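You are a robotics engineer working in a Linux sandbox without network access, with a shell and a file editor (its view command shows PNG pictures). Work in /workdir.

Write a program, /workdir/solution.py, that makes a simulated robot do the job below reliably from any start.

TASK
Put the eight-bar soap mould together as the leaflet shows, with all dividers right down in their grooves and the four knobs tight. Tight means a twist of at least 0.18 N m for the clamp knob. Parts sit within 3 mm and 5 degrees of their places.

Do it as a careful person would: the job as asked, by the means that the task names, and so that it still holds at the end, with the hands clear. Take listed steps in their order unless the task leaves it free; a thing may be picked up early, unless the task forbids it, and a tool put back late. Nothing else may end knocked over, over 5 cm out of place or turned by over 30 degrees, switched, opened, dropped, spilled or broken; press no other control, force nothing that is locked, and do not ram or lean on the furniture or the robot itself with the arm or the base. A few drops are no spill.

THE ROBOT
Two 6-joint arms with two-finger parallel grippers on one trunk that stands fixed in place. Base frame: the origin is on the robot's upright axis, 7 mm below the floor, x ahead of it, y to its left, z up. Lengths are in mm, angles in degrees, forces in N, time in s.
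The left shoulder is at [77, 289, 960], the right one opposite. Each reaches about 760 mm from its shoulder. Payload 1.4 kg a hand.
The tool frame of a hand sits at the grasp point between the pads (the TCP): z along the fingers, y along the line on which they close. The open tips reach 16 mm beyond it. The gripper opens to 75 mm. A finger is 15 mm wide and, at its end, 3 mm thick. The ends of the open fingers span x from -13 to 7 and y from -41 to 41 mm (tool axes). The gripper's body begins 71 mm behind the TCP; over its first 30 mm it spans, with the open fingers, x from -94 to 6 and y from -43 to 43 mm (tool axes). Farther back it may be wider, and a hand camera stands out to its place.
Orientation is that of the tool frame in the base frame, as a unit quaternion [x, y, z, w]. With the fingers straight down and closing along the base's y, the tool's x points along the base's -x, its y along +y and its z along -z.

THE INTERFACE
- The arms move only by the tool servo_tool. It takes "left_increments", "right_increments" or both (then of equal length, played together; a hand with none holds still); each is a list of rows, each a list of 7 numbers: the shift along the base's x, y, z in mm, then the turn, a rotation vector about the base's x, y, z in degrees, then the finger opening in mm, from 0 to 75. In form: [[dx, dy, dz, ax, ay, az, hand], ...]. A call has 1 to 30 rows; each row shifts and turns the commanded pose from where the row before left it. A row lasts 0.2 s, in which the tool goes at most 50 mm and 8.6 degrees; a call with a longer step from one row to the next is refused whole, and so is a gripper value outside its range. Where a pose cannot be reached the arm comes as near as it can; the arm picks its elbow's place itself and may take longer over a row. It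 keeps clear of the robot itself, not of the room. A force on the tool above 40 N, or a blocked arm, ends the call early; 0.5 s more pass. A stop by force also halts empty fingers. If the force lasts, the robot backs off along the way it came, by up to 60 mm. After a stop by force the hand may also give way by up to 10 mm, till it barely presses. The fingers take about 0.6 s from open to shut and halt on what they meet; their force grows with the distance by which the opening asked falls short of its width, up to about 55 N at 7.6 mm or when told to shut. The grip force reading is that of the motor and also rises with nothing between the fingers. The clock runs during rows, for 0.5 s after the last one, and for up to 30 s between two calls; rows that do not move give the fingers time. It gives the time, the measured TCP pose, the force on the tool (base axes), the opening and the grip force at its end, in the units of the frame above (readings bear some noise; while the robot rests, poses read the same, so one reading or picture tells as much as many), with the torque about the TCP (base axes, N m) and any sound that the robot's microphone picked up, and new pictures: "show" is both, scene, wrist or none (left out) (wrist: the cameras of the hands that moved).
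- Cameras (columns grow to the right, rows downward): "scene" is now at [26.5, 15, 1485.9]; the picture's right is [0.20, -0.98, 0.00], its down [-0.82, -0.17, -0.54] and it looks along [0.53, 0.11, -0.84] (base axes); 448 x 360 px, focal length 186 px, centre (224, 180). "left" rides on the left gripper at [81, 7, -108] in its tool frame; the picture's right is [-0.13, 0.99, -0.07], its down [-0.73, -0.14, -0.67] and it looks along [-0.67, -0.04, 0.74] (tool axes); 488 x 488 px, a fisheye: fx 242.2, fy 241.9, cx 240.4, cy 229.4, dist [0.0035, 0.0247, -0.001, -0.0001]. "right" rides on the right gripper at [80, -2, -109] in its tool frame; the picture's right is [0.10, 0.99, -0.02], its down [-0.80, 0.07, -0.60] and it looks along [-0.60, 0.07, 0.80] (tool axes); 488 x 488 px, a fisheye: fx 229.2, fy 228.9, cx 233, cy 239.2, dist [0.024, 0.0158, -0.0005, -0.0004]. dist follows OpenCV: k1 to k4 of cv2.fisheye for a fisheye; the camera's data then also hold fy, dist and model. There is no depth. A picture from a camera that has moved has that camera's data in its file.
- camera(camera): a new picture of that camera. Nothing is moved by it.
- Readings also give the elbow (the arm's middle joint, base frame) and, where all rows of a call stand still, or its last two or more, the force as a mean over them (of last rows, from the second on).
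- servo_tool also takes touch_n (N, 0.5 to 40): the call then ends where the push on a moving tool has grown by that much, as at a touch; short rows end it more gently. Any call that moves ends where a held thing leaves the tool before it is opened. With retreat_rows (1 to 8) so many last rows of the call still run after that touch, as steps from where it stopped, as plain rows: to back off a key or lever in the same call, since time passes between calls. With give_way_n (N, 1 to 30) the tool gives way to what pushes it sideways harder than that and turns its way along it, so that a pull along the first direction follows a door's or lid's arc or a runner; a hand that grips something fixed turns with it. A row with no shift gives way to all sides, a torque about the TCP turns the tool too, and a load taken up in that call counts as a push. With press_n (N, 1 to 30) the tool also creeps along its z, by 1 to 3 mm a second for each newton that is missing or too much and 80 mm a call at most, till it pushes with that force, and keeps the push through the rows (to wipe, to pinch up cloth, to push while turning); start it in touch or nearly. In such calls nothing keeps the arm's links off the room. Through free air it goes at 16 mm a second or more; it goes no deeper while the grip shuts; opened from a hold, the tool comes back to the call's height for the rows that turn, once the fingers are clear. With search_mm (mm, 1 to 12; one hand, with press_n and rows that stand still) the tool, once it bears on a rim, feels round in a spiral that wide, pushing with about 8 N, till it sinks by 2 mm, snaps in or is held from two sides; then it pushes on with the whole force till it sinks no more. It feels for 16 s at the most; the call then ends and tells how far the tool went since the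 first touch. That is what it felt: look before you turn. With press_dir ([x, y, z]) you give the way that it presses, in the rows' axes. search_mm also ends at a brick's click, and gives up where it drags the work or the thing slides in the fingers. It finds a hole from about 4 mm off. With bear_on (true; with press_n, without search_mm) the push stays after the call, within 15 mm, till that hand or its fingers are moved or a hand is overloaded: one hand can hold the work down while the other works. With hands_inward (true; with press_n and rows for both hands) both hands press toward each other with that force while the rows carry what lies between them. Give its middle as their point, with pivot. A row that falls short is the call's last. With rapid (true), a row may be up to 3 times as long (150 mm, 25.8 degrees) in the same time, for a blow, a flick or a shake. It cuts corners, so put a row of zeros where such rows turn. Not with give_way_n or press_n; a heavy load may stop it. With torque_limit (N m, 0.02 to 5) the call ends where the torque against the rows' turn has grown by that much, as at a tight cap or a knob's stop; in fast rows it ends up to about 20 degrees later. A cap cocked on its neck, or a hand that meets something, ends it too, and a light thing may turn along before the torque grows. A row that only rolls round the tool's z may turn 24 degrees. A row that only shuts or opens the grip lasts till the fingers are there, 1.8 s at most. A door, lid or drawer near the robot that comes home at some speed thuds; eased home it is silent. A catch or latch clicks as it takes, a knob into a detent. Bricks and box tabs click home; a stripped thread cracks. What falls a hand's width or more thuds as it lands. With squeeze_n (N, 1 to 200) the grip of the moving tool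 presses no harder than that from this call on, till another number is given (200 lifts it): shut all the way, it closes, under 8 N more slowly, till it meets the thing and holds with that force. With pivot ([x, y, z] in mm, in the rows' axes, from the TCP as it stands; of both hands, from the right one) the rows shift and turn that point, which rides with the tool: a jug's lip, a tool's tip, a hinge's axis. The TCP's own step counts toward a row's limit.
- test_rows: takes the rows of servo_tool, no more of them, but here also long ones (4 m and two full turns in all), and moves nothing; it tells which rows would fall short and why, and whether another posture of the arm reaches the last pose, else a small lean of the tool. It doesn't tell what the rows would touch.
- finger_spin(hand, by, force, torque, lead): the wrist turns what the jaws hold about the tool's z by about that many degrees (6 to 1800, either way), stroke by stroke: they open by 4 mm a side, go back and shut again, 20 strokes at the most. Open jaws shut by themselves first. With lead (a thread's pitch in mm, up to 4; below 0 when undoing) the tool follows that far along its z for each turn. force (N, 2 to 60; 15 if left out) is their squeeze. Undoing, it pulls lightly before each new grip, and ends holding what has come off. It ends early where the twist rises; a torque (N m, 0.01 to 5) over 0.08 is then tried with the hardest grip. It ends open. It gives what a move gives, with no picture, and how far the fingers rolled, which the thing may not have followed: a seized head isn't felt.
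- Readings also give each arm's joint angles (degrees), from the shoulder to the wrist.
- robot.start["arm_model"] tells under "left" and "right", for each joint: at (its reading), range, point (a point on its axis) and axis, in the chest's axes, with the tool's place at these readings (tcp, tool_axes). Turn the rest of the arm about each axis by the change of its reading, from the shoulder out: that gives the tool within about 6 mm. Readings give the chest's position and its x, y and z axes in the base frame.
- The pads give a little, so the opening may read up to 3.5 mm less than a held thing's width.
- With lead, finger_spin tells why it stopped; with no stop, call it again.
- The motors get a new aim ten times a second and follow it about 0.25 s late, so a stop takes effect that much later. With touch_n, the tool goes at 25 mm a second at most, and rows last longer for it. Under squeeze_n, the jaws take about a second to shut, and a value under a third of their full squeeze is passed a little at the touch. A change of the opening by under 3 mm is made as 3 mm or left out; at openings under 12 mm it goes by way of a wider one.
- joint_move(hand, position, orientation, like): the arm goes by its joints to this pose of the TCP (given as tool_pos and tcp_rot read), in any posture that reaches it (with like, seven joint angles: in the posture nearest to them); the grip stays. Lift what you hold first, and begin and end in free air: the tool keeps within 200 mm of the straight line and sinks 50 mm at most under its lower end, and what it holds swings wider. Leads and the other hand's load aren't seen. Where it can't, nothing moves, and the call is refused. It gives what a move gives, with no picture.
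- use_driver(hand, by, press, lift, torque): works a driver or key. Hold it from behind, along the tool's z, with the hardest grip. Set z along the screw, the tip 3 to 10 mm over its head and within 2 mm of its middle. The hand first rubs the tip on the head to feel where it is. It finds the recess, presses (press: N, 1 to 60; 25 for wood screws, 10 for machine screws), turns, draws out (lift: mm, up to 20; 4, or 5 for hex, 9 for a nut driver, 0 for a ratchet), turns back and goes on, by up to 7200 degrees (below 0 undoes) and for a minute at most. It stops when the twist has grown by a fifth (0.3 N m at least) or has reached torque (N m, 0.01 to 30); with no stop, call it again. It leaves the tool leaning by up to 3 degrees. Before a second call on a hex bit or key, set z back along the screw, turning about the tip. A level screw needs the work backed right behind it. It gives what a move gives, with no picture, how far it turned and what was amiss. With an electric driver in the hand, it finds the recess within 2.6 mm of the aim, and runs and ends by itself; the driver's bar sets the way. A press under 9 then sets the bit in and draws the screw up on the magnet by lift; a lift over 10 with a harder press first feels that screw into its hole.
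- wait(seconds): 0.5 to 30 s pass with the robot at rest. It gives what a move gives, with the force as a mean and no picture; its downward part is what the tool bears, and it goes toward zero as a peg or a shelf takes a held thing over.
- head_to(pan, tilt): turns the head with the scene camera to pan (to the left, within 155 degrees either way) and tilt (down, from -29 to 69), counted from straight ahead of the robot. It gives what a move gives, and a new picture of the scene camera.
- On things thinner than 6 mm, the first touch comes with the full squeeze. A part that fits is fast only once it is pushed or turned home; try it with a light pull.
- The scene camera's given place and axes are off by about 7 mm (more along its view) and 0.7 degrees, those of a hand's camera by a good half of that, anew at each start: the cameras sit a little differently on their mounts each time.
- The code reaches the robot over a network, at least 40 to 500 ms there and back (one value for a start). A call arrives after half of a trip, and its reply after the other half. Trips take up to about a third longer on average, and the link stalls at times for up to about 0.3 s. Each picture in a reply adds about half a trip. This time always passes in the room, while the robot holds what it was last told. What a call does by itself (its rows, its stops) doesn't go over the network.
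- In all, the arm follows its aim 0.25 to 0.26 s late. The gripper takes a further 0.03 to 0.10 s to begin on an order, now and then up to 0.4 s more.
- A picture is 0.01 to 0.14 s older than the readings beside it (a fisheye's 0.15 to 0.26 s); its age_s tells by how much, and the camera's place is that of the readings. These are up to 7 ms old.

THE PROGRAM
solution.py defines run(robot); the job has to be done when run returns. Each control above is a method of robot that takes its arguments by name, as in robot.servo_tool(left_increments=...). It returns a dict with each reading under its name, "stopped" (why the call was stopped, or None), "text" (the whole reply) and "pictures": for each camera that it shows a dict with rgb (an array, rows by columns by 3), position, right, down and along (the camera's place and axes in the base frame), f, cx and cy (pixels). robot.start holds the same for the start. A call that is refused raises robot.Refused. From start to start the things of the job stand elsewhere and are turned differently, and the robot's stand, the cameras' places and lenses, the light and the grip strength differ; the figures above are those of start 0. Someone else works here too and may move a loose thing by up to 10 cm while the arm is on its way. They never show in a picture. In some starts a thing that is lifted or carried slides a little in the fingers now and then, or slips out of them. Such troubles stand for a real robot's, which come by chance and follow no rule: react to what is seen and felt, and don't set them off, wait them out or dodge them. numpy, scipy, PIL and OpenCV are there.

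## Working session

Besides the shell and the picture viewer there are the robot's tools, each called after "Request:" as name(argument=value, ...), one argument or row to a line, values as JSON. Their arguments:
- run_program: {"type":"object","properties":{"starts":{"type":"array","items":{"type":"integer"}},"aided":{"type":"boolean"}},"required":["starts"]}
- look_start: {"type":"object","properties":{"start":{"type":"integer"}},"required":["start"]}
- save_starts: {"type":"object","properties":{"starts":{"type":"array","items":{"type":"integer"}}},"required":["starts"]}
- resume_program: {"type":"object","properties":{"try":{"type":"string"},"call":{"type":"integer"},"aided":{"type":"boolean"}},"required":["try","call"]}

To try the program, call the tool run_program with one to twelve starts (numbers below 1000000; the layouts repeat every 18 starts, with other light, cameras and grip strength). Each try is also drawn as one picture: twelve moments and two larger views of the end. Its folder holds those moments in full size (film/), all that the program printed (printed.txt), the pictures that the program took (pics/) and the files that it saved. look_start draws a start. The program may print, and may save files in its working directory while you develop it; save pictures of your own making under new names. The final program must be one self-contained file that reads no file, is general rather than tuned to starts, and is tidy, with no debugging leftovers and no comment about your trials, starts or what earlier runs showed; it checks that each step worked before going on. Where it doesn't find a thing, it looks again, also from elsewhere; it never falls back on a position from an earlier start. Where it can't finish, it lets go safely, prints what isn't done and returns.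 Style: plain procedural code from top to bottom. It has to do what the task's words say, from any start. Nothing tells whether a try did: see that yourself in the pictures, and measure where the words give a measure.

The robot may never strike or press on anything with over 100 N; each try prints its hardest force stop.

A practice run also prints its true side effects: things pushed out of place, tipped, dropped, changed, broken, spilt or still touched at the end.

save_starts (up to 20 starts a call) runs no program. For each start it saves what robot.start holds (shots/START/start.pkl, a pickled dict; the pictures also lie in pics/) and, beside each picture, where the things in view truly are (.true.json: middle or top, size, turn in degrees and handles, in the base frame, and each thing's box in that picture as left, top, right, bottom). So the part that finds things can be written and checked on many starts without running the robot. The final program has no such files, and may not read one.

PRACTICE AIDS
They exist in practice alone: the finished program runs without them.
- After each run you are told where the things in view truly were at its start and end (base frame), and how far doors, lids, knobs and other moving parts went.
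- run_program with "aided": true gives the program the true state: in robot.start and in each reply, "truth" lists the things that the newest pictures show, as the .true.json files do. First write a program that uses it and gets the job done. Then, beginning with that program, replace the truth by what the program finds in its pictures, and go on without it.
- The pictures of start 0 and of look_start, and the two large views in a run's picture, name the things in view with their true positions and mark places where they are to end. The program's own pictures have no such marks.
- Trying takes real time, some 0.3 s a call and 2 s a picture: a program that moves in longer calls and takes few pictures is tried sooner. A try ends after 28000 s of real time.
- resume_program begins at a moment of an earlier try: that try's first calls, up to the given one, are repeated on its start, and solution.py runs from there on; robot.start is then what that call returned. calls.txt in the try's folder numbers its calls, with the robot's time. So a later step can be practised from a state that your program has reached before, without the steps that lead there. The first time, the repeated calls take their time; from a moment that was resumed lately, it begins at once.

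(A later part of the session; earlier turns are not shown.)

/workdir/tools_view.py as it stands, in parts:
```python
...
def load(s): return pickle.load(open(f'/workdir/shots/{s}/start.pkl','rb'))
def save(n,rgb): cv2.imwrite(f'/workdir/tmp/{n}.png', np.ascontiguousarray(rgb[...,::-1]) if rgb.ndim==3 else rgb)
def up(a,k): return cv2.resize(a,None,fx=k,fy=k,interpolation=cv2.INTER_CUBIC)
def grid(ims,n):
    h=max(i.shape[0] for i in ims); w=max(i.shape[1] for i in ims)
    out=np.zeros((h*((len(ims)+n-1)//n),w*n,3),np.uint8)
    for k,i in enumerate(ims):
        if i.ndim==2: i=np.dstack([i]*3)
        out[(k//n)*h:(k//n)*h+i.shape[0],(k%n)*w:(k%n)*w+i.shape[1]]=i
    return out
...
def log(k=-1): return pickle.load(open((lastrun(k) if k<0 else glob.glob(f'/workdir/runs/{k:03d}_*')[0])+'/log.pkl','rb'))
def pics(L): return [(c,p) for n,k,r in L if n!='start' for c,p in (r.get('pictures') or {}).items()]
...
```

```bash
cd /workdir && cat cal0.py && cat tools_view.py
```

```text
import numpy as np, cv2, pickle, glob, time
from kin import *
from tools_view import save,grid,up,truth
from scipy.ndimage import maximum_filter1d, gaussian_filter1d
D=dict(bl=303,bw=217,bh=16,ll=213,lw=158,lh=0.3,sx=131.5,sy=88,sr=3,st=86,
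 sl=287,sw=18,sh=45,gd=6,gx=112.5,gw=13.5,nx=54,nw=5.5,nd=6,hr=3.7,hx=131.5,hy=0,
 el=170,ew=12,eh=45,egw=5.5,egd=4.5,dl=221,dw=4,dh=44,dx=54,dsw=5.5,dsd=22,cl=170,cw=4,ch=44,csw=5.5,csd=22,
 rl=208,rw=32,rh=10,rx=88,rr=3.7,ry=0,kf=28,kh=18,kr=3.2,
 Ll=303,Lw=232,Lh=8,Sl=252,Sw=232)
def seg(a,b,n,r=0):
    a=np.array(a,float);b=np.array(b,float);u=(np.arange(n)+.5)/n
    return np.c_[a+u[:,None]*(b-a),np.tile((b-a)/np.linalg.norm(b-a),(n,1)),np.full(n,r)]
CNT={}
def prism(key,poly,lo,hi,ax=2):
    out=[]; f=lambda p,h:np.insert(np.array(p,float),ax,h)
    for i,p in enumerate(poly):
        q=poly[(i+1)%len(poly)]
        n=CNT.setdefault((key,i),max(1,int(np.hypot(p[0]-q[0],p[1]-q[1])/4))); m=CNT.setdefault((key,'h'),max(1,int((hi-lo)/4)))
        out+=[seg(f(p,hi),f(q,hi),n)]
        if hi>lo: out+=[seg(f(p,lo),f(q,lo),n),seg(f(p,lo),f(p,hi),m)]
    return out
def rect(l,w): return [(-l/2,-w/2),(l/2,-w/2),(l/2,w/2),(-l/2,w/2)]
def ring(x,y,z,r,n=10):
    a=np.arange(n)*2*np.pi/n; return np.c_[x+r*np.cos(a),y+r*np.sin(a),z+0*a,-np.sin(a),np.cos(a),0*a,0*a]
def comb(key,l,a,b,cuts,lo,hi,ax):
    poly=[(l/2,b),(l/2,a),(-l/2,a),(-l/2,b)]; xs=[-l/2]; B=[]
    for x,w,c in cuts: poly+=[(x-w/2,b),(x-w/2,c),(x+w/2,c),(x+w/2,b)]; xs+=[x-w/2,x+w/2]
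    xs+=[l/2]; R=[(xs[i],xs[i+1],min(a,b),max(a,b)) for i in range(0,len(xs),2)]
    if cuts: R+=[(-l/2,l/2,min(a,cuts[0][2]),max(a,cuts[0][2]))]
    return prism(key,poly,lo,hi,ax),[[np.insert([r[0],r[2]*1.],ax,lo),np.insert([r[1],r[3]*1.],ax,hi)] for r in R]
def shapes(D):
    g=type('G',(),D); S={}
    e,b=comb('b',g.bl,-g.bw/2,g.bw/2,[],0,g.bh,2); e+=prism('li',rect(g.ll,g.lw),g.bh+g.lh,g.bh+g.lh)
    for x in(-g.sx,g.sx):
        for y in(-g.sy,g.sy):
            e+=[seg([x,y,g.bh+3],[x,y,g.st],16,r) for r in(g.sr,-g.sr)]
    S['mould base']=e,b
    w=g.sw/2
    e,b=comb('s',g.sl,-w,w,[(-g.gx,g.gw,w-g.gd),(-g.nx,g.nw,w-g.nd),(0,g.nw,w-g.nd),(g.nx,g.nw,w-g.nd),(g.gx,g.gw,w-g.gd)],0,g.sh,2)
    S['grooved side']=e+[ring(x,g.hy,g.sh,g.hr) for x in(-g.hx,g.hx)],b
    S['end board']=comb('e',g.el,-g.ew/2,g.ew/2,[(0,g.egw,g.ew/2-g.egd)],0,g.eh,2)
    S['long divider']=comb('d',g.dl,0,g.dh,[(x,g.dsw,g.dh-g.dsd) for x in(-g.dx,0,g.dx)],-g.dw/2,g.dw/2,1)
    S['cross divider']=comb('c',g.cl,g.ch,0,[(0,g.csw,g.csd)],-g.cw/2,g.cw/2,1)
    e,b=comb('r',g.rl,-g.rw/2,g.rw/2,[],0,g.rh,2); S['clamp bar']=e+[ring(x,g.ry,g.rh,g.rr) for x in(-g.rx,g.rx)],b
    r=g.kf/2/np.cos(np.pi/6); a=np.arange(6)*np.pi/3
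    S['clamp knob']=prism('k',list(zip(r*np.cos(a),r*np.sin(a))),0,g.kh)+[ring(0,0,g.kh,g.kr)],[[[-r/2,-g.kf/2,0],[r/2,g.kf/2,g.kh]],[[-r*.75,-g.kf/4,0],[r*.75,g.kf/4,g.kh]]]
    S['long parts board']=comb('L',g.Lw,-g.Ll/2,g.Ll/2,[],0,g.Lh,2)
    S['short parts board']=comb('S',g.Sw,-g.Sl/2,g.Sl/2,[],0,g.Lh,2)
    return {k:(np.vstack(e),np.array(b,float)) for k,(e,b) in S.items()}
def project(cam,X):
    if cam.get('model')=='fisheye':
        r=np.hypot(X[...,0],X[...,1])+1e-9; t=np.arctan2(r,X[...,2]); k=cam['dist']; u=t*t
        s=t*(1+u*(k[0]+u*(k[1]+u*(k[2]+u*k[3]))))/r
    else: s=1/np.maximum(X[...,2],1)
    return np.stack([cam['f']*s*X[...,0]+cam['cx'],cam.get('fy',cam['f'])*s*X[...,1]+cam['cy']],-1)
def grads(rgb):
    g=cv2.GaussianBlur(rgb.astype(np.float32),(0,0),0.6)
    return cv2.Scharr(g,cv2.CV_32F,1,0)/32,cv2.Scharr(g,cv2.CV_32F,0,1)/32
def visible(v,bodies,S,s):
    R,c=v['R'],v['c']; X=[];T=[];I=[]
    for i,b in enumerate(bodies):
        e=S[b['name']][0]; x=e[:,:3]*s@b['R'].T+b['p']; t=e[:,3:6]@b['R'].T
        n=np.cross(t,x-c); x=x+n/np.linalg.norm(n,axis=1)[:,None]*e[:,6:]*s
        X.append(x);T.append(t);I.append(np.c_[np.full(len(e),i),np.arange(len(e))])
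    X=np.vstack(X);T=np.vstack(T);I=np.vstack(I)
    Xc=(X-c)@R; U=project(v['cam'],Xc); h,w=v['mask'].shape
    ok=(U[:,0]>3)&(U[:,0]<w-4)&(U[:,1]>3)&(U[:,1]<h-4)&(Xc[:,2]>10)
    ok[ok]=v['mask'][U[ok,1].astype(int),U[ok,0].astype(int)]
    X,T,I,U=X[ok],T[ok],I[ok],U[ok]; ok=np.ones(len(X),bool)
    for b in bodies:
        o=(c-b['p'])@b['R']/s; d=(X-c)@b['R']/s; inv=1/(d+1e-12)
        for lo,hi in S[b['name']][1]:
            t0=(lo+.15-o)*inv;t1=(hi-.15-o)*inv
            a=np.minimum(t0,t1).max(1);z=np.maximum(t0,t1).min(1)
            ok&=~((a<z)&(a<(.985 if 'parts' in b['name'] else 1))&(z>0))
    return X[ok],T[ok],I[ok],U[ok]
def profiles(v,X,T,U,rad,step=.5):
    R,c=v['R'],v['c']
    G=np.stack([(project(v['cam'],(X+e*.05-c)@R)-U)/.05 for e in np.eye(3)],-1)
    t=np.einsum('nij,nj->ni',G,T); tl=np.linalg.norm(t,axis=1); t/=tl[:,None]+1e-9; n=np.c_[-t[:,1],t[:,0]]
    g=np.einsum('ni,nij->nj',n,G); d=np.arange(-rad,rad+.01,step)
    P=(U[:,None]+d[None,:,None]*n[:,None]).astype(np.float32)
    gx=cv2.remap(v['gx'],P[...,0],P[...,1],cv2.INTER_CUBIC); gy=cv2.remap(v['gy'],P[...,0],P[...,1],cv2.INTER_CUBIC)
    a=np.linalg.norm(gx*n[:,0,None,None]+gy*n[:,1,None,None],axis=2); b=np.linalg.norm(gx*t[:,0,None,None]+gy*t[:,1,None,None],axis=2)
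    pk=(a>=maximum_filter1d(a,3,axis=1))&(a>.45*maximum_filter1d(a,int(5/step)|1,axis=1))&(a>2.2*b)&(a>4); pk[:,[0,-1]]=False
    return n,g,d,a,pk,np.minimum(1,tl*4/3)
def nearest(d,a,pk):
    k=np.argmin(np.where(pk,np.abs(d),99),1).clip(1,len(d)-2); i=np.arange(len(k))
    l,m,r=a[i,k-1],a[i,k],a[i,k+1]
    return d[k]+(d[1]-d[0])*np.clip(.5*(l-r)/(l-2*m+r-1e-9),-.5,.5),pk[i,k]*m/(m+10)
def coarse(v,bodies,S,s,sp,sa,rad,rng=np.random.default_rng(0)):
    X,T,I,U=visible(v,bodies,S,s); k=rng.permutation(len(X))[:700]; X,T,U=X[k],T[k],U[k]
    n,g,d,a,pk,wt=profiles(v,X,T,U,rad,1.); J=(-np.c_[g,np.cross(X-v['c'],g)]*np.r_[[sp]*3,[sa]*3]).astype(np.float32)
    base=pk*a/(a+15)*wt[:,None]; mu=np.zeros(6);C=np.eye(6); off=(np.arange(len(X))*len(d))[:,None]
    Z=rng.normal(size=(3000,6))
    for it,sg in enumerate([3,2.5,2,1.5,1.2,1,.8,.8]):
        sg=min(sg,rad/6); sc=gaussian_filter1d(base,sg,axis=1)-gaussian_filter1d(base,sg*4,axis=1); sc[:,[0,-1]]=0
        v_=sc.ravel()[off+np.clip(J@Z.T.astype(np.float32)+rad+.5,0,len(d)-1).astype(int)].sum(0)
        E=Z[np.argsort(-v_)[:30]]; best=E[0]
        Z=np.vstack([E,E[rng.integers(0,30,800)]+.6*(E[rng.integers(0,30,800)]-E[rng.integers(0,30,800)])*rng.uniform(0,1,(800,1))+rng.normal(size=(800,6))*.15*.7**it])
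    v['c']=v['c']+best[:3]*sp; v['R']=rotv(best[3:]*sa)@v['R']
def draw(v,bodies,S,s,k=2):
    X,T,I,U=visible(v,bodies,S,s); n,g,d,a,pk,wt=profiles(v,X,T,U,3); r,w=nearest(d,a,pk)
    im=up(v['cam']['rgb'],k).copy()
    for u,ok in zip(U,(np.abs(r)<.8)&(w>0)): cv2.circle(im,(int(((u[0]+.5)*k-.5)*8),int(((u[1]+.5)*k-.5)*8)),7,(0,255,0) if ok else (255,0,0),-1,cv2.LINE_AA,3)
    return im[::-1,::-1]
def loadrun(path,st):
    L=pickle.load(open(path+'/log.pkl','rb')); T=truth(st)
    for k in (st+18,):
        for t in truth(k):
            if t['name'] not in [x['name'] for x in T]: T.append(t)
    for n,k,r in L:
        for t in r.get('truth',[]):
            if t['name'] not in [x['name'] for x in T]: T.append(t)
    s=np.mean([t['size'][0]/303 for t in T if t['name']=='mould base']); B=[]
    for t in T:
        if 'leaflet' in t['name']: continue
        B.append(dict(name=t['name'],p=np.r_[t['centre'][:2],t['foot_top_z'][0]],R=rotv(np.radians([0,0,t['yaw']-(90 if t['name'] in('end board','clamp bar') else 0)]))))
        B[-1]['p0']=B[-1]['p'].copy(); B[-1]['R0']=B[-1]['R'].copy()
    V=[];prev=None
    for n,k,r in L:
        if 'left_tool_pos' in r: prev,last=(last if n!='start' else r),r
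        for h,p in (r.get('pictures') or {}).items():
            if n=='start' or h=='scene': continue
            gx,gy=grads(p['rgb']); R=Rot.from_matrix(np.c_[p['right'],p['down'],p['along']]).as_matrix()
            V.append(dict(h=h,cam=p,R=R,c=p['position'].copy(),R0=R,c0=p['position'].copy(),gx=gx,gy=gy,r=last,prev=prev))
    for h in('left','right'):
        A=np.array([v['cam']['rgb'].max(2) for v in V if v['h']==h and (v['r'][h+'_grip_width']>74 or st==17)]); m=(np.percentile(A,80,axis=0)<130).astype(np.uint8); m[330:]=1
        m=cv2.dilate(cv2.morphologyEx(m,cv2.MORPH_OPEN,np.ones((3,3))),np.ones((7,7)))==0
        for v in V:
            if v['h']==h: v['mask']=m
    return dict(B=B,V=V,s=s,start=L[0][2])
if __name__=='__main__':
    S=shapes(D); RS=[loadrun('runs/004_start0',0),loadrun('runs/008_start6',6),loadrun('runs/008_start9',9)]
    RS[0]['V']=RS[0]['V'][5:]
    for Rn in RS:
        for v in Rn['V']:
            coarse(v,Rn['B'],S,Rn['s'],6,.04,40); coarse(v,Rn['B'],S,Rn['s'],4,.015,16); coarse(v,Rn['B'],S,Rn['s'],2,.006,8)
    pickle.dump(RS,open('tmp/rs.pkl','wb'))
    save('a',grid([draw(Rn['V'][k],Rn['B'],S,Rn['s'],1.6)[250:] for Rn,ks in zip(RS,((1,7),(3,20),(5,22))) for k in ks],2))
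import cv2, numpy as np, pickle, json, sys
def load(s): return pickle.load(open(f'/workdir/shots/{s}/start.pkl','rb'))
def save(n,rgb): cv2.imwrite(f'/workdir/tmp/{n}.png', np.ascontiguousarray(rgb[...,::-1]) if rgb.ndim==3 else rgb)
def up(a,k): return cv2.resize(a,None,fx=k,fy=k,interpolation=cv2.INTER_CUBIC)
def grid(ims,n):
    h=max(i.shape[0] for i in ims); w=max(i.shape[1] for i in ims)
    out=np.zeros((h*((len(ims)+n-1)//n),w*n,3),np.uint8)
    for k,i in enumerate(ims):
        if i.ndim==2: i=np.dstack([i]*3)
        out[(k//n)*h:(k//n)*h+i.shape[0],(k%n)*w:(k%n)*w+i.shape[1]]=i
    return out
def truth(s):
    out=[]
    for c in ('scene','left','right'):
        for t in json.load(open(f'/workdir/shots/{s}/pics/000_{c}.true.json'))['things']:
            if not any(o['name']==t['name'] and o['centre']==t['centre'] for o in out): out.append(t)
    return out
import glob
def lastrun(k=-1): return sorted(glob.glob('/workdir/runs/*'))[k]
def log(k=-1): return pickle.load(open((lastrun(k) if k<0 else glob.glob(f'/workdir/runs/{k:03d}_*')[0])+'/log.pkl','rb'))
def pics(L): return [(c,p) for n,k,r in L if n!='start' for c,p in (r.get('pictures') or {}).items()]
def plot(ys,w=800,h=200,x=None,title='',lim=None):
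    im=np.full((h,w,3),255,np.uint8); lo=min(np.min(y) for y in ys); hi=max(np.max(y) for y in ys)
    if lim: lo,hi=lim
    Y=lambda y:h-8-(np.asarray(y)-lo)/(hi-lo+1e-9)*(h-16)
    if lo<0<hi: cv2.line(im,(0,int(Y(0))),(w,int(Y(0))),(200,200,200))
    for y,c in zip(ys,[(255,0,0),(0,150,0),(0,0,255),(0,0,0),(200,0,200),(0,180,180)]):
        X=np.linspace(5,w-5,len(y)) if x is None else 5+(x-np.min(x))/(np.ptp(x)+1e-9)*(w-10)
        P=np.c_[X,Y(y)].astype(np.int32); cv2.polylines(im,[P],False,c,1,cv2.LINE_AA)
        for p in P: cv2.circle(im,tuple(map(int,p)),1,c,-1)
    cv2.putText(im,f'{title} {lo:.2f}..{hi:.2f}',(5,12),0,.45,(0,0,0)); cv2.rectangle(im,(0,0),(w-1,h-1),(0,0,0))
    return im
```

```bash
cd /workdir && cat explib.py && cat cal2.py && cat solution.py | tail -60
```

```text
import numpy as np, pickle, time
from scipy.spatial.transform import Rotation as Rot
LOG=[]
S={}
def note(name,kw,r):
    LOG.append((name,kw,r)); S['r']=r; return r
def call(name,**kw):
    return note(name,kw,getattr(S['robot'],name)(**kw))
def pose(h,r=None):
    r=r or S['last']; return np.array(r[h+'_tool_pos'],float),Rot.from_quat(r[h+'_tcp_rot']).as_matrix()
def init(robot):
    S['robot']=robot; S['last']=robot.start; note('start',{},robot.start)
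    for h in('left','right'):
        S[h]=list(pose(h))+[75. if robot.start[h+'_grip_width']>70 else 0.]
def down(yaw=0,pitch=0,roll=0):
    return Rot.from_euler('z',yaw,degrees=True).as_matrix()@Rot.from_euler('y',-pitch,degrees=True).as_matrix()@Rot.from_euler('x',roll,degrees=True).as_matrix()@np.diag([-1.,1,-1])
def go(h,p=None,R=None,g=None,v=40,still=0,**kw):
    p0,R0,g0=S[h]
    p=p0 if p is None else np.array(p,float); R=R0 if R is None else R; g=g0 if g is None else g
    w=Rot.from_matrix(R@R0.T).as_rotvec(degrees=True)
    n=int(max(1,np.ceil(np.linalg.norm(p-p0)/v),np.ceil(np.linalg.norm(w)/8)))
    rows=[[*map(float,(p-p0)/n),*map(float,w/n),float(g)]]*n+[[0,0,0,0,0,0,float(g)]]*still
    for i in range(0,len(rows),30):
        r=call('servo_tool',**{h+'_increments':rows[i:i+30]},**kw); S['last']=r
    S[h]=[p,R,g]
    q,Q=pose(h)
    print(h,'t',r['t'],'cmd',np.round(p,1),'err',np.round(q-p,1),np.round(Rot.from_matrix(Q@R.T).as_rotvec(degrees=True),2),'F',r[h+'_force'],r[h+'_wrist_torque'],'g',r[h+'_grip_width'],r[h+'_grip_force'],r['stopped'])
    return r
def shot(c): return call('camera',camera=c)
def dump(): pickle.dump(LOG,open('log.pkl','wb'))
def qmeas(m,h,r):
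    q=np.radians(r[h+'_joint angles'])[J6]; p,R=pose(h,r)
    a,A,J,_=fk(m,q)
    e=np.r_[(p-a)/0.06,Rot.from_matrix(R@A.T).as_rotvec()/0.0006,np.zeros(6)]
    H=np.vstack([J[:3]/0.06,J[3:]/0.0006,np.eye(6)/0.0005])
    return q+np.linalg.lstsq(H,e,rcond=None)[0]
JL=[]
def goq(m,h,qs,g=None,**kw):
    p0,R0,g0=S[h]; g=g0 if g is None else g; rows=[]
    for q in qs:
        p,R,_,_=fk(m,q); rows.append([*map(float,p-p0),*map(float,Rot.from_matrix(R@R0.T).as_rotvec(degrees=True)),float(g)]); p0,R0=p,R
    r=call('servo_tool',**{h+'_increments':rows},**kw); S['last']=r; S[h]=[p0,R0,g]
    qm=qmeas(m,h,r); J=fk(m,qm)[2]
    JL.append(np.r_[r['t'],np.degrees(qs[-1]),np.degrees(qm),J.T@np.r_[np.array(r[h+'_force'])/1000,r[h+'_wrist_torque']]])
    return r
from cal0 import *
from scipy.optimize import least_squares
np.set_printoptions(precision=2,suppress=True,linewidth=200)
D,RS=pickle.load(open('tmp/rs2.pkl','rb'))
def grav(m,q):
    p,R,J,PT=fk(m,q); AX=J[3:].T
    ms=[(1,(PT[1]+PT[2])/2,1.47),(2,(PT[2]+PT[3])/2,1.0),(3,PT[4],.47),(4,PT[5],.4),(5,p-R[:,2]*100-R[:,0]*44,.9)]
    return np.array([sum(np.cross(c-PT[i],[0,0,-9.81*w])@AX[i]/1000 for k,c,w in ms if k>=i) for i in range(6)])
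for Rn in RS[1:]:
  for h in('left','right'):
    m=model(Rn['start'],h); V=[v for v in Rn['V'] if v['h']==h][:15]
    Q=[];C=[];G=[];Dr=[]
    for v in V:
        p=np.array(v['r'][h+'_tool_pos']);R=Rot.from_quat(v['r'][h+'_tcp_rot']).as_matrix(); C.append((R.T@(v['c0']-p),R.T@v['R0']))
    cp=np.mean([c[0] for c in C],0); cR=Rot.from_matrix([c[1] for c in C]).mean().as_matrix()
    for v in V:
        R=v['R0']@cR.T; q=ik(m,v['c0']-R@cp,R,np.radians(v['r'][h+'_joint angles'])[J6])[0]; Q.append(q);G.append(grav(m,q)); Dr.append(np.sign(q-np.radians(v['prev'][h+'_joint angles'])[J6]))
    print(h,'mount spread',np.std([c[0] for c in C],0),'grav',np.mean(G,0),np.std(G,0))
    def f(x,use):
        E=[]
        for v,q,g,d in zip(V,Q,G,Dr):
            p,R,J,_=fk(m,q+np.radians(x[:6]*use[0]+x[12:18]*g*use[1]+x[18:24]*np.tanh(g/.05)*use[2]+x[24:30]*d*use[3]))
            p=p+x[30:33]*use[4]
            Rt=v['R']@(rotv(np.radians(x[9:12]*use[0]))@cR).T; pt=v['c']-Rt@(cp+x[6:9]*use[0])
            E.append(np.r_[pt-p,Rot.from_matrix(Rt@R.T).as_rotvec(degrees=True)])
        return np.array(E)
    for use in([0]*5,[1,0,0,0,0],[1,1,0,0,0],[1,1,1,0,0],[1,1,1,1,0],[1,1,1,1,1]):
        sg=np.r_[[3]*6,[4]*3,[.5]*3,[.3]*3,[1]*3,[.5]*12,[3]*3]
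        x=least_squares(lambda x:np.r_[(f(x,use)/[.4,.4,.4,.15,.15,.15]).ravel(),x/sg],np.zeros(33)).x
        print(use,np.sqrt((f(x,use)**2).mean(0)))
        if use in([1,1,1,1,0],): print('   off',x[:6],'cam',x[6:12],'\n   sag',x[12:18],'gplay',x[18:24],'dplay',x[24:30])
def pose(h,r=None):
    r=r or S['last']; return np.array(r[h+'_tool_pos'],float),Rot.from_quat(r[h+'_tcp_rot']).as_matrix()
def init(robot):
    S['robot']=robot; S['last']=robot.start; note('start',{},robot.start)
    for h in('left','right'):
        S[h]=list(pose(h))+[75. if robot.start[h+'_grip_width']>70 else 0.]
def down(yaw=0,pitch=0,roll=0):
    return Rot.from_euler('z',yaw,degrees=True).as_matrix()@Rot.from_euler('y',-pitch,degrees=True).as_matrix()@Rot.from_euler('x',roll,degrees=True).as_matrix()@np.diag([-1.,1,-1])
def go(h,p=None,R=None,g=None,v=40,still=0,**kw):
    p0,R0,g0=S[h]
    p=p0 if p is None else np.array(p,float); R=R0 if R is None else R; g=g0 if g is None else g
    w=Rot.from_matrix(R@R0.T).as_rotvec(degrees=True)
    n=int(max(1,np.ceil(np.linalg.norm(p-p0)/v),np.ceil(np.linalg.norm(w)/8)))
    rows=[[*map(float,(p-p0)/n),*map(float,w/n),float(g)]]*n+[[0,0,0,0,0,0,float(g)]]*still
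    for i in range(0,len(rows),30):
        r=call('servo_tool',**{h+'_increments':rows[i:i+30]},**kw); S['last']=r
    S[h]=[p,R,g]
    q,Q=pose(h)
    print(h,'t',r['t'],'cmd',np.round(p,1),'err',np.round(q-p,1),np.round(Rot.from_matrix(Q@R.T).as_rotvec(degrees=True),2),'F',r[h+'_force'],r[h+'_wrist_torque'],'g',r[h+'_grip_width'],r[h+'_grip_force'],r['stopped'])
    return r
def shot(c): return call('camera',camera=c)
def dump(): pickle.dump(LOG,open('log.pkl','wb'))
def qmeas(m,h,r):
    q=np.radians(r[h+'_joint angles'])[J6]; p,R=pose(h,r)
    a,A,J,_=fk(m,q)
    e=np.r_[(p-a)/0.06,Rot.from_matrix(R@A.T).as_rotvec()/0.0006,np.zeros(6)]
    H=np.vstack([J[:3]/0.06,J[3:]/0.0006,np.eye(6)/0.0005])
    return q+np.linalg.lstsq(H,e,rcond=None)[0]
JL=[]
def goq(m,h,qs,g=None,**kw):
    p0,R0,g0=S[h]; g=g0 if g is None else g; rows=[]
    for q in qs:
        p,R,_,_=fk(m,q); rows.append([*map(float,p-p0),*map(float,Rot.from_matrix(R@R0.T).as_rotvec(degrees=True)),float(g)]); p0,R0=p,R
    r=call('servo_tool',**{h+'_increments':rows},**kw); S['last']=r; S[h]=[p0,R0,g]
    qm=qmeas(m,h,r); J=fk(m,qm)[2]
    JL.append(np.r_[r['t'],np.degrees(qs[-1]),np.degrees(qm),J.T@np.r_[np.array(r[h+'_force'])/1000,r[h+'_wrist_torque']]])
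    return r
def run(robot):
    init(robot)
    M={h:model(robot.start,h) for h in('left','right')}
    T=robot.start['truth']; B=[t for t in T if t['name']=='mould base'][0]; b=np.array(B['centre']); s=B['size'][0]/303
    def g2(h,p,R,g=None,**kw):
        q,mg=ik(M[h],np.array(p,float),R)
        if mg.min()<1: print('skip',p,mg); return
        return go(h,p,R,g,**kw)
    try:
        g2('left',[340,250,930],down(0,0)); g2('right',[340,-300,930],down(0,0))
        g2('left',[340,100,860],down(0,0),0,still=3); shot('left')
        g2('right',[350,-80,1010],down(85,35),still=2); shot('right')
        g2('right',[350,-60,1100],down(85,50),still=2); shot('right')
        g2('left',[340,100,860],down(60,0),still=2); shot('left'); shot('right')
        g2('right',[340,-300,930],down(0,0))
        p=b+rotv(np.radians([0,0,B['yaw']]))@np.array([-128.6,-90,0])*s; print(p)
        g2('left',[p[0],p[1],870],down(0,0),30,still=2); shot('left')
        g2('left',[p[0],p[1],795],down(0,0),v=20,still=2); shot('left')
        go('left',g=0,still=3,squeeze_n=25); shot('left')
        for k in range(4): go('left',S['left'][0]+[-25,0,0],v=6)
        shot('left'); go('left',g=30,still=3); go('left',S['left'][0]+[0,0,100]); shot('left')
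        call('head_to',pan=5,tilt=60)
    finally: dump()
```

View /workdir/start0/pics/000_scene.png

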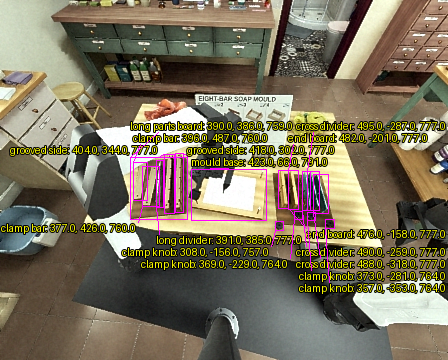

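```bash
cd /workdir && cat plan.py && cat feas.py && ls tmp runs && cat shots/0/pics/000_scene.true.json | head -c 2500
```

```text
from tools_view import *
def plan(i,T=None):
    im=np.full((260,520,3),255,np.uint8)
    T=T or truth(i); f=lambda P: np.c_[280-P[:,1]*0.36,275-P[:,0]*0.36]
    for t in T:
        a=np.radians(t['yaw']); u=np.array([np.cos(a),np.sin(a)]); v=np.array([-u[1],u[0]]); c=np.array(t['centre'][:2]); sx,sy=t['size'][0]/2,t['size'][1]/2
        P=np.array([c+u*sx+v*sy,c+u*sx-v*sy,c-u*sx-v*sy,c-u*sx+v*sy])
        col={'grooved side':(200,0,0),'clamp bar':(150,150,0),'long divider':(0,0,0),'end board':(255,128,0),'cross divider':(0,150,150),'clamp knob':(0,0,0),'mould base':(0,0,255)}.get(t['name'],(180,180,180))
        cv2.polylines(im,[(f(P)*8).astype(np.int32)],True,col,1,cv2.LINE_AA,3)
        if t['name'] in('grooved side',): cv2.polylines(im,[(f(np.array([c,c+v*20]))*8).astype(np.int32)],True,col,1,cv2.LINE_AA,3)
        if t['name'] in('end board',): cv2.polylines(im,[(f(np.array([c,c+u*20]))*8).astype(np.int32)],True,col,1,cv2.LINE_AA,3)
    for y in(300,-300): cv2.circle(im,tuple(f(np.array([[60,y]]))[0].astype(int)),4,(0,0,0),-1)
    cv2.putText(im,str(i),(10,20),0,0.6,(0,0,0))
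    return im
if __name__=='__main__':
    S=[int(a) for a in sys.argv[1:]]
    for i in S:
        T=truth(i); b=[t for t in T if t['name']=='mould base'][0]
        print(i,b['centre'],b['size'][0],b['yaw'],b['foot_top_z'][0],[(t['name'],t['tilt']) for t in T if t['tilt']>0])
    save('c',grid([plan(i) for i in S],3))
exec(open('src/a_geom.py').read())
from tools_view import load,truth
np.set_printoptions(precision=2,suppress=True,linewidth=200)
st=load(0)
for h in HANDS:
    read_arm_build(h,st); T=pose(st[h+'_tool_pos'],Rotation.from_quat(st[h+'_tcp_rot']).as_rotvec()); q,r=inverse(h,T); print(ARM[h]['links'].ravel(),q/DEG,st[h+'_joint angles'],gap(T,forward(h,q)))
def grasps(kind):
    if kind=='knob': return np.array([hand_pose((0,0,20),y*60*DEG,l*DEG) for y in range(6) for l in range(-20,36,5)])
    off={'side':70,'end':35,'long':40,'cross':35,'bar':50}[kind]; z=14 if kind=='bar' else 42
    return np.array([hand_pose((x,0,z),y,l*DEG) for x in np.linspace(-off,off,7) for y in(0,np.pi) for l in range(-20,36,5)])
G={k:grasps(k) for k in('side','end','long','cross','bar','knob')}
N={'grooved side':'side','end board':'end','long divider':'long','cross divider':'cross','clamp bar':'bar','clamp knob':'knob'}
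SE=[('side',0,-90,18,0),('side',0,90,18,180),('end',113,0,18,90),('end',-113,0,18,-90),('long',0,0,19,0)]+[('cross',x,0,19,90) for x in(-55,0,55)]+[('bar',x,0,63,90) for x in(-128,128)]+[('knob',x,y,73,0) for x in(-128,128) for y in(-90,90)]
def ok(h,T,k,up): return np.minimum(inverse(h,T@G[k])[1],inverse(h,shift(z=up)@T@G[k])[1])>4*DEG
def code(B,s,P):
    o=''
    for k,x,y,z,a in SE:
        best='X'
        for sym in ([0] if k in('side','end') else [0,180] if k!='knob' else range(0,360,30)):
            T=B@pose(np.array([x,y,z])*s,(0,0,(a+sym)*DEG))
            for h in HANDS:
                m=ok(h,T,k,{'side':80,'bar':25,'knob':20}.get(k,55))
                if k=='knob': m=m&ok(h,T@spin(2,.6),k,0)&ok(h,T@spin(2,-.6),k,0)
                if m.any():
                    n=[(m&p[h]).any() for p in P[k]]
                    best=min(best,'.' if all(n) else ':' if any(n) else 'R' if all(p[h].any() for p in P[k]) else 'T')
        o+=best
    return ' '.join([o[:2],o[2:4],o[4],o[5:8],o[8:10],o[10:]])
for i in range(18):
    TT=truth(i); b=TT[0]; s=b['size'][0]/303; P={k:[] for k in G}; bad=[]
    for t in TT:
        if t['name'] in N:
            k=N[t['name']]; T=pose(t['centre'][:2]+t['foot_top_z'][:1],(0,0,(t['yaw']-(90 if k in('end','bar') else 0))*DEG)); P[k].append({h:ok(h,T,k,60) for h in HANDS})
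            if not any(v.any() for v in P[k][-1].values()): bad.append(k)
    B=lambda dx,dy,da:pose((b['centre'][0]+dx,b['centre'][1]+dy,b['foot_top_z'][0]),(0,0,(b['yaw']+da)*DEG))
    sc=lambda c:c.count('X')*100+c.count('T')*3+c.count('R')*2+c.count(':')*.3
    c1=min(((code(B(*d),s,P),d) for d in [(x,y,a) for x,y in((0,0),(-42,0),(-30,-30),(-30,30)) for a in(0,-20,20)]),key=lambda c:sc(c[0]))
    print('%2d'%i,code(B(0,0,0),s,P),' |',*c1,' |',code(B(min(0,370-b['centre'][0]),0,0),s,P),bad)
runs:
002_start1
003_start0
004_start0
005_start0
005_start4
007_start0
007_start6
007_start9
008_start6
008_start9
009_start17

tmp:
a.png
b.png
c.png
rs.pkl
rs2.pkl
{"time_s": 0.0, "things": [{"name": "mould base", "centre": [423.0, 66.0, 791.0], "size": [303.0, 217.0, 89.0], "yaw": -88.0, "tilt": 0, "foot_top_z": [747.0, 836.0], "box": [191, 169, 266, 220]}, {"name": "grooved side", "centre": [404.0, 344.0, 777.0], "size": [287.0, 18.0, 45.0], "yaw": -162.0, "tilt": 0, "foot_top_z": [755.0, 800.0], "box": [164, 154, 174, 213]}, {"name": "clamp bar", "centre": [396.0, 487.0, 760.0], "size": [32.0, 208.0, 10.0], "yaw": -73.0, "tilt": 0, "foot_top_z": [755.0, 765.0], "box": [133, 162, 147, 200]}, {"name": "grooved side", "centre": [418.0, 302.0, 777.0], "size": [287.0, 18.0, 45.0], "yaw": -162.0, "tilt": 0, "foot_top_z": [755.0, 800.0], "box": [175, 153, 183, 212]}, {"name": "clamp bar", "centre": [377.0, 426.0, 760.0], "size": [32.0, 208.0, 10.0], "yaw": -77.0, "tilt": 0, "foot_top_z": [755.0, 765.0], "box": [142, 166, 159, 206]}, {"name": "long divider", "centre": [391.0, 385.0, 777.0], "size": [221.0, 4.0, 44.0], "yaw": -162.0, "tilt": 0, "foot_top_z": [755.0, 799.0], "box": [156, 160, 163, 207]}, {"name": "end board", "centre": [476.0, -158.0, 777.0], "size": [12.0, 170.0, 45.0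], "yaw": 98.0, "tilt": 0, "foot_top_z": [755.0, 800.0], "box": [278, 170, 288, 208]}, {"name": "end board", "centre": [482.0, -201.0, 777.0], "size": [12.0, 170.0, 45.0], "yaw": 98.0, "tilt": 0, "foot_top_z": [755.0, 800.0], "box": [288, 170, 298, 209]}, {"name": "cross divider", "centre": [490.0, -259.0, 777.0], "size": [170.0, 4.0, 44.0], "yaw": -175.0, "tilt": 0, "foot_top_z": [755.0, 799.0], "box": [302, 171, 310, 210]}, {"name": "cross divider", "centre": [495.0, -287.0, 777.0], "size": [170.0, 4.0, 44.0], "yaw": -172.0, "tilt": 0, "foot_top_z": [755.0, 799.0], "box": [307, 171, 319, 210]}, {"name": "cross divider", "centre": [488.0, -318.0, 777.0], "size": [170.0, 4.0, 44.0], "yaw": -169.0, "tilt": 0, "foot_top_z": [755.0, 799.0], "box": [313, 174, 328, 213]}, {"name": "clamp knob", "centre": [308.0, -156.0, 757.0], "size": [31.0, 31.0, 18.0], "yaw": 25.0, "tilt": 7, "foot_top_z": [745.0, 768.0], "box": [275, 221, 283, 230]}, {"name": "clamp knob", "centre": [369.0, -229.0, 764.0], "size": [31.0, 31.0, 18.0], "yaw": -92.0, "tilt": 0, "foot_top_z": [755.0, 773.0], "box": [294, 211, 302, 219]}, {"name": "clamp knob", "centre": [373.0, -281.0, 764.0], "size": [31.0, 31.0, 18.0], "yaw": 162.0, "tilt": 0, "foot_top_z": [755.0, 773.0], "box": [307, 212, 315, 220]}, {"name": "clamp knob", "centre": [357.0, -353.0, 764.0], "size": [31.0, 31.0, 
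```

```bash
cd /workdir && python plan.py $(seq 0 17) && python - <<'E'
from tools_view import *
L=pickle.load(open('runs/008_start6/log.pkl','rb'))
P=pics(L); print(len(P),[c[0] for c,p in P])
save('a',grid([P[k][1]['rgb'] for k in (0,3,6,17,20,23)],3))
E
```

```text
0 [423.0, 66.0, 791.0] 303.0 -88.0 747.0 [('clamp knob', 7)]
1 [430.0, 41.0, 787.0] 293.0 76.0 744.0 []
2 [338.0, 20.0, 781.0] 289.0 -83.0 739.0 [('clamp knob', 41)]
3 [466.0, 141.0, 790.0] 311.0 -82.0 745.0 []
4 [456.0, -63.0, 780.0] 298.0 -114.0 736.0 []
5 [471.0, 150.0, 774.0] 296.0 -91.0 730.0 []
6 [475.0, 10.0, 780.0] 319.0 -98.0 733.0 []
7 [377.0, 251.0, 791.0] 282.0 -74.0 750.0 [('clamp knob', 7)]
8 [511.0, 107.0, 786.0] 307.0 -98.0 741.0 []
9 [458.0, 121.0, 787.0] 303.0 -178.0 742.0 []
10 [393.0, 152.0, 796.0] 325.0 -7.0 748.0 []
11 [489.0, 99.0, 795.0] 323.0 -95.0 747.0 []
12 [464.0, 158.0, 791.0] 286.0 -89.0 749.0 [('clamp knob', 7)]
13 [365.0, 227.0, 773.0] 279.0 -70.0 732.0 [('clamp bar', 9)]
14 [470.0, 133.0, 781.0] 297.0 -109.0 737.0 [('clamp knob', 41)]
15 [507.0, 205.0, 791.0] 290.0 173.0 748.0 []
16 [477.0, 84.0, 782.0] 310.0 173.0 736.0 []
17 [540.0, 152.0, 781.0] 281.0 -81.0 740.0 [('clamp knob', 46)]
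39 ['l', 'l', 'l', 'l', 'l', 'l', 'l', 'l', 'l', 'l', 'l', 'l', 'l', 'l', 'r', 'r', 'r', 'r', 'r', 'r', 'r', 'r', 'r', 'r', 'r', 'r', 'r', 'r', 's', 'l', 'r', 'l', 'r', 'l', 'r', 'l', 'r', 'l', 'r']
```

View /workdir/tmp/c.png

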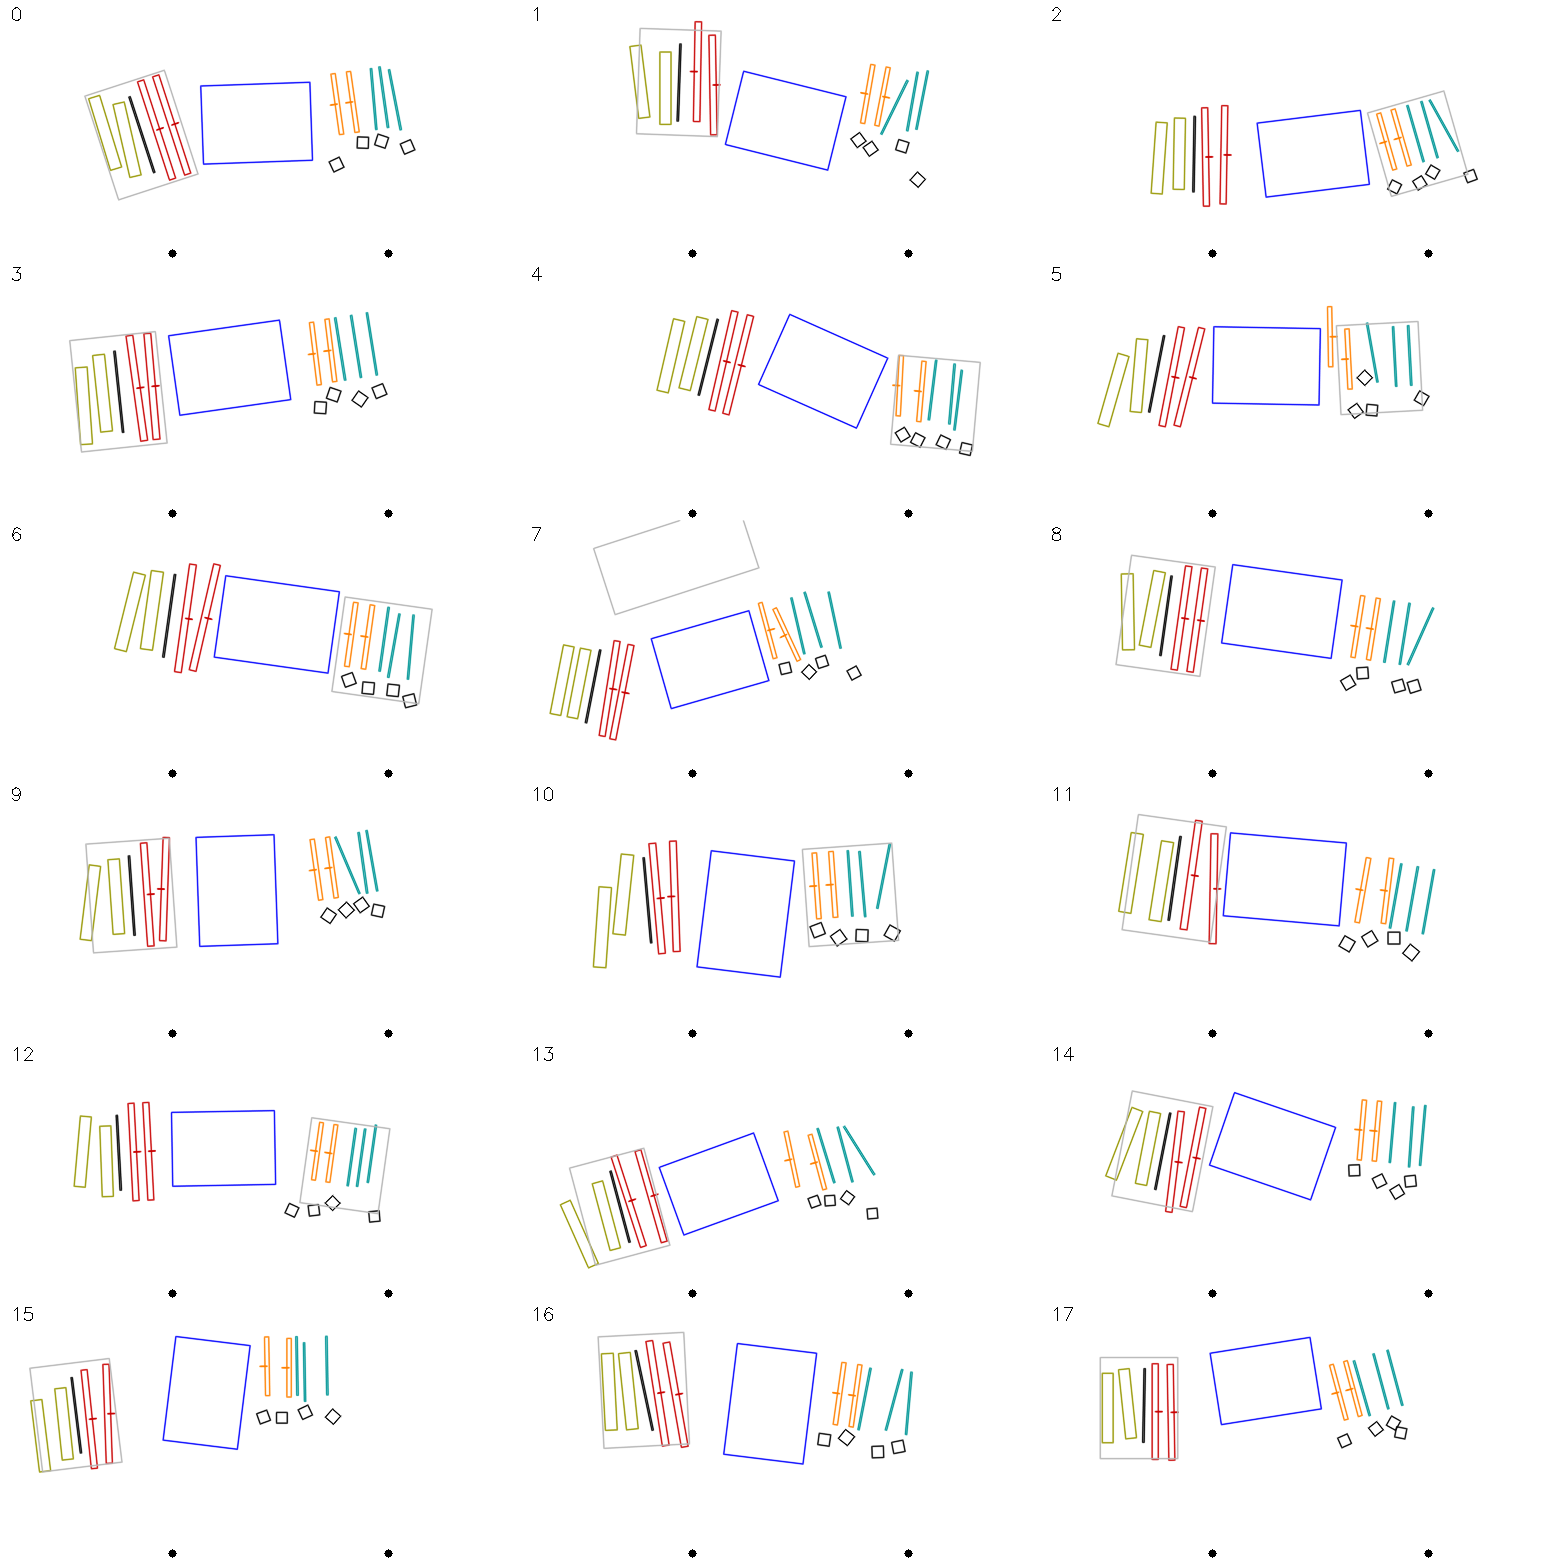

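View /workdir/tmp/a.png

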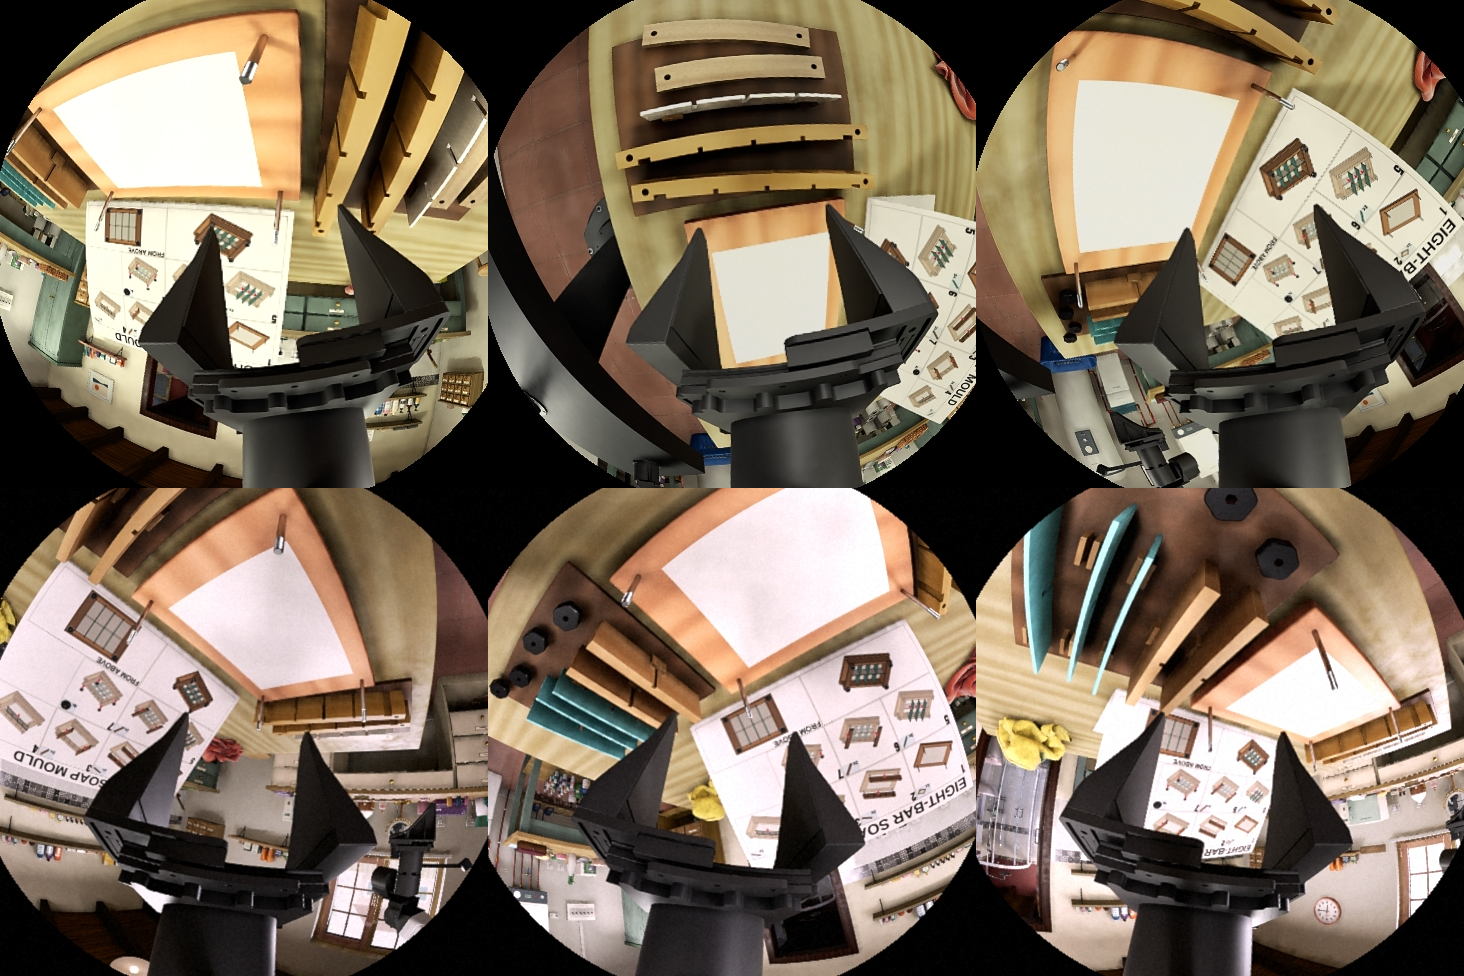

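```bash
cd /workdir && python - <<'E'
from tools_view import *
L=pickle.load(open('runs/008_start6/log.pkl','rb'))
P=pics(L)
a=P[23][1]['rgb'][0:110,215:335]; b=P[20][1]['rgb'][100:220,0:110]
c=P[23][1]['rgb'][10:210,80:280]
save('a',grid([up(a,4),up(b,4),up(c,2.4)],3))
D,RS=pickle.load(open('tmp/rs2.pkl','rb')); print({k:round(float(v),1) for k,v in D.items()})
print([k for k in L[1][2].keys()]); print(P[0][1].keys())
E
```

```text
{'bl': 301.4, 'bw': 215.7, 'bh': 17.8, 'll': 214.5, 'lw': 162.0, 'lh': 1.5, 'sx': 128.2, 'sy': 89.9, 'sr': 2.9, 'st': 86.0, 'sl': 286.3, 'sw': 18.2, 'sh': 44.7, 'gd': 5.0, 'gx': 113.1, 'gw': 13.5, 'nx': 54.6, 'nw': 5.3, 'nd': 5.1, 'hr': 3.7, 'hx': 128.2, 'hy': -0.0, 'el': 169.9, 'ew': 12.2, 'eh': 44.4, 'egw': 4.9, 'egd': 4.1, 'dl': 220.5, 'dw': 4.2, 'dh': 43.6, 'dx': 54.7, 'dsw': 5.6, 'dsd': 22.6, 'cl': 169.6, 'cw': 4.3, 'ch': 43.2, 'csw': 6.2, 'csd': 22.7, 'rl': 207.6, 'rw': 32.1, 'rh': 9.5, 'rx': 89.8, 'rr': 3.6, 'ry': 0.0, 'kf': 29.5, 'kh': 17.0, 'kr': 3.0, 'Ll': 303.0, 'Lw': 232.2, 'Lh': 6.6, 'Sl': 252.3, 'Sw': 231.8}
['stopped', 'text', 't', 'left_tool_pos', 'left_tcp_rot', 'left_force', 'left_wrist_torque', 'left_grip_width', 'left_grip_force', 'left_joint angles', 'left_elbow', 'right_tool_pos', 'right_tcp_rot', 'right_force', 'right_wrist_torque', 'right_grip_width', 'right_grip_force', 'right_joint angles', 'right_elbow', "right joints allow a turn about the tool's z of", 'chest position', 'chest axes', 'head pan, tilt', 'truth', 'pictures']
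dict_keys(['position', 'right', 'down', 'along', 'f', 'cx', 'cy', 'fy', 'dist', 'model', 'age_s', 'rgb'])
```

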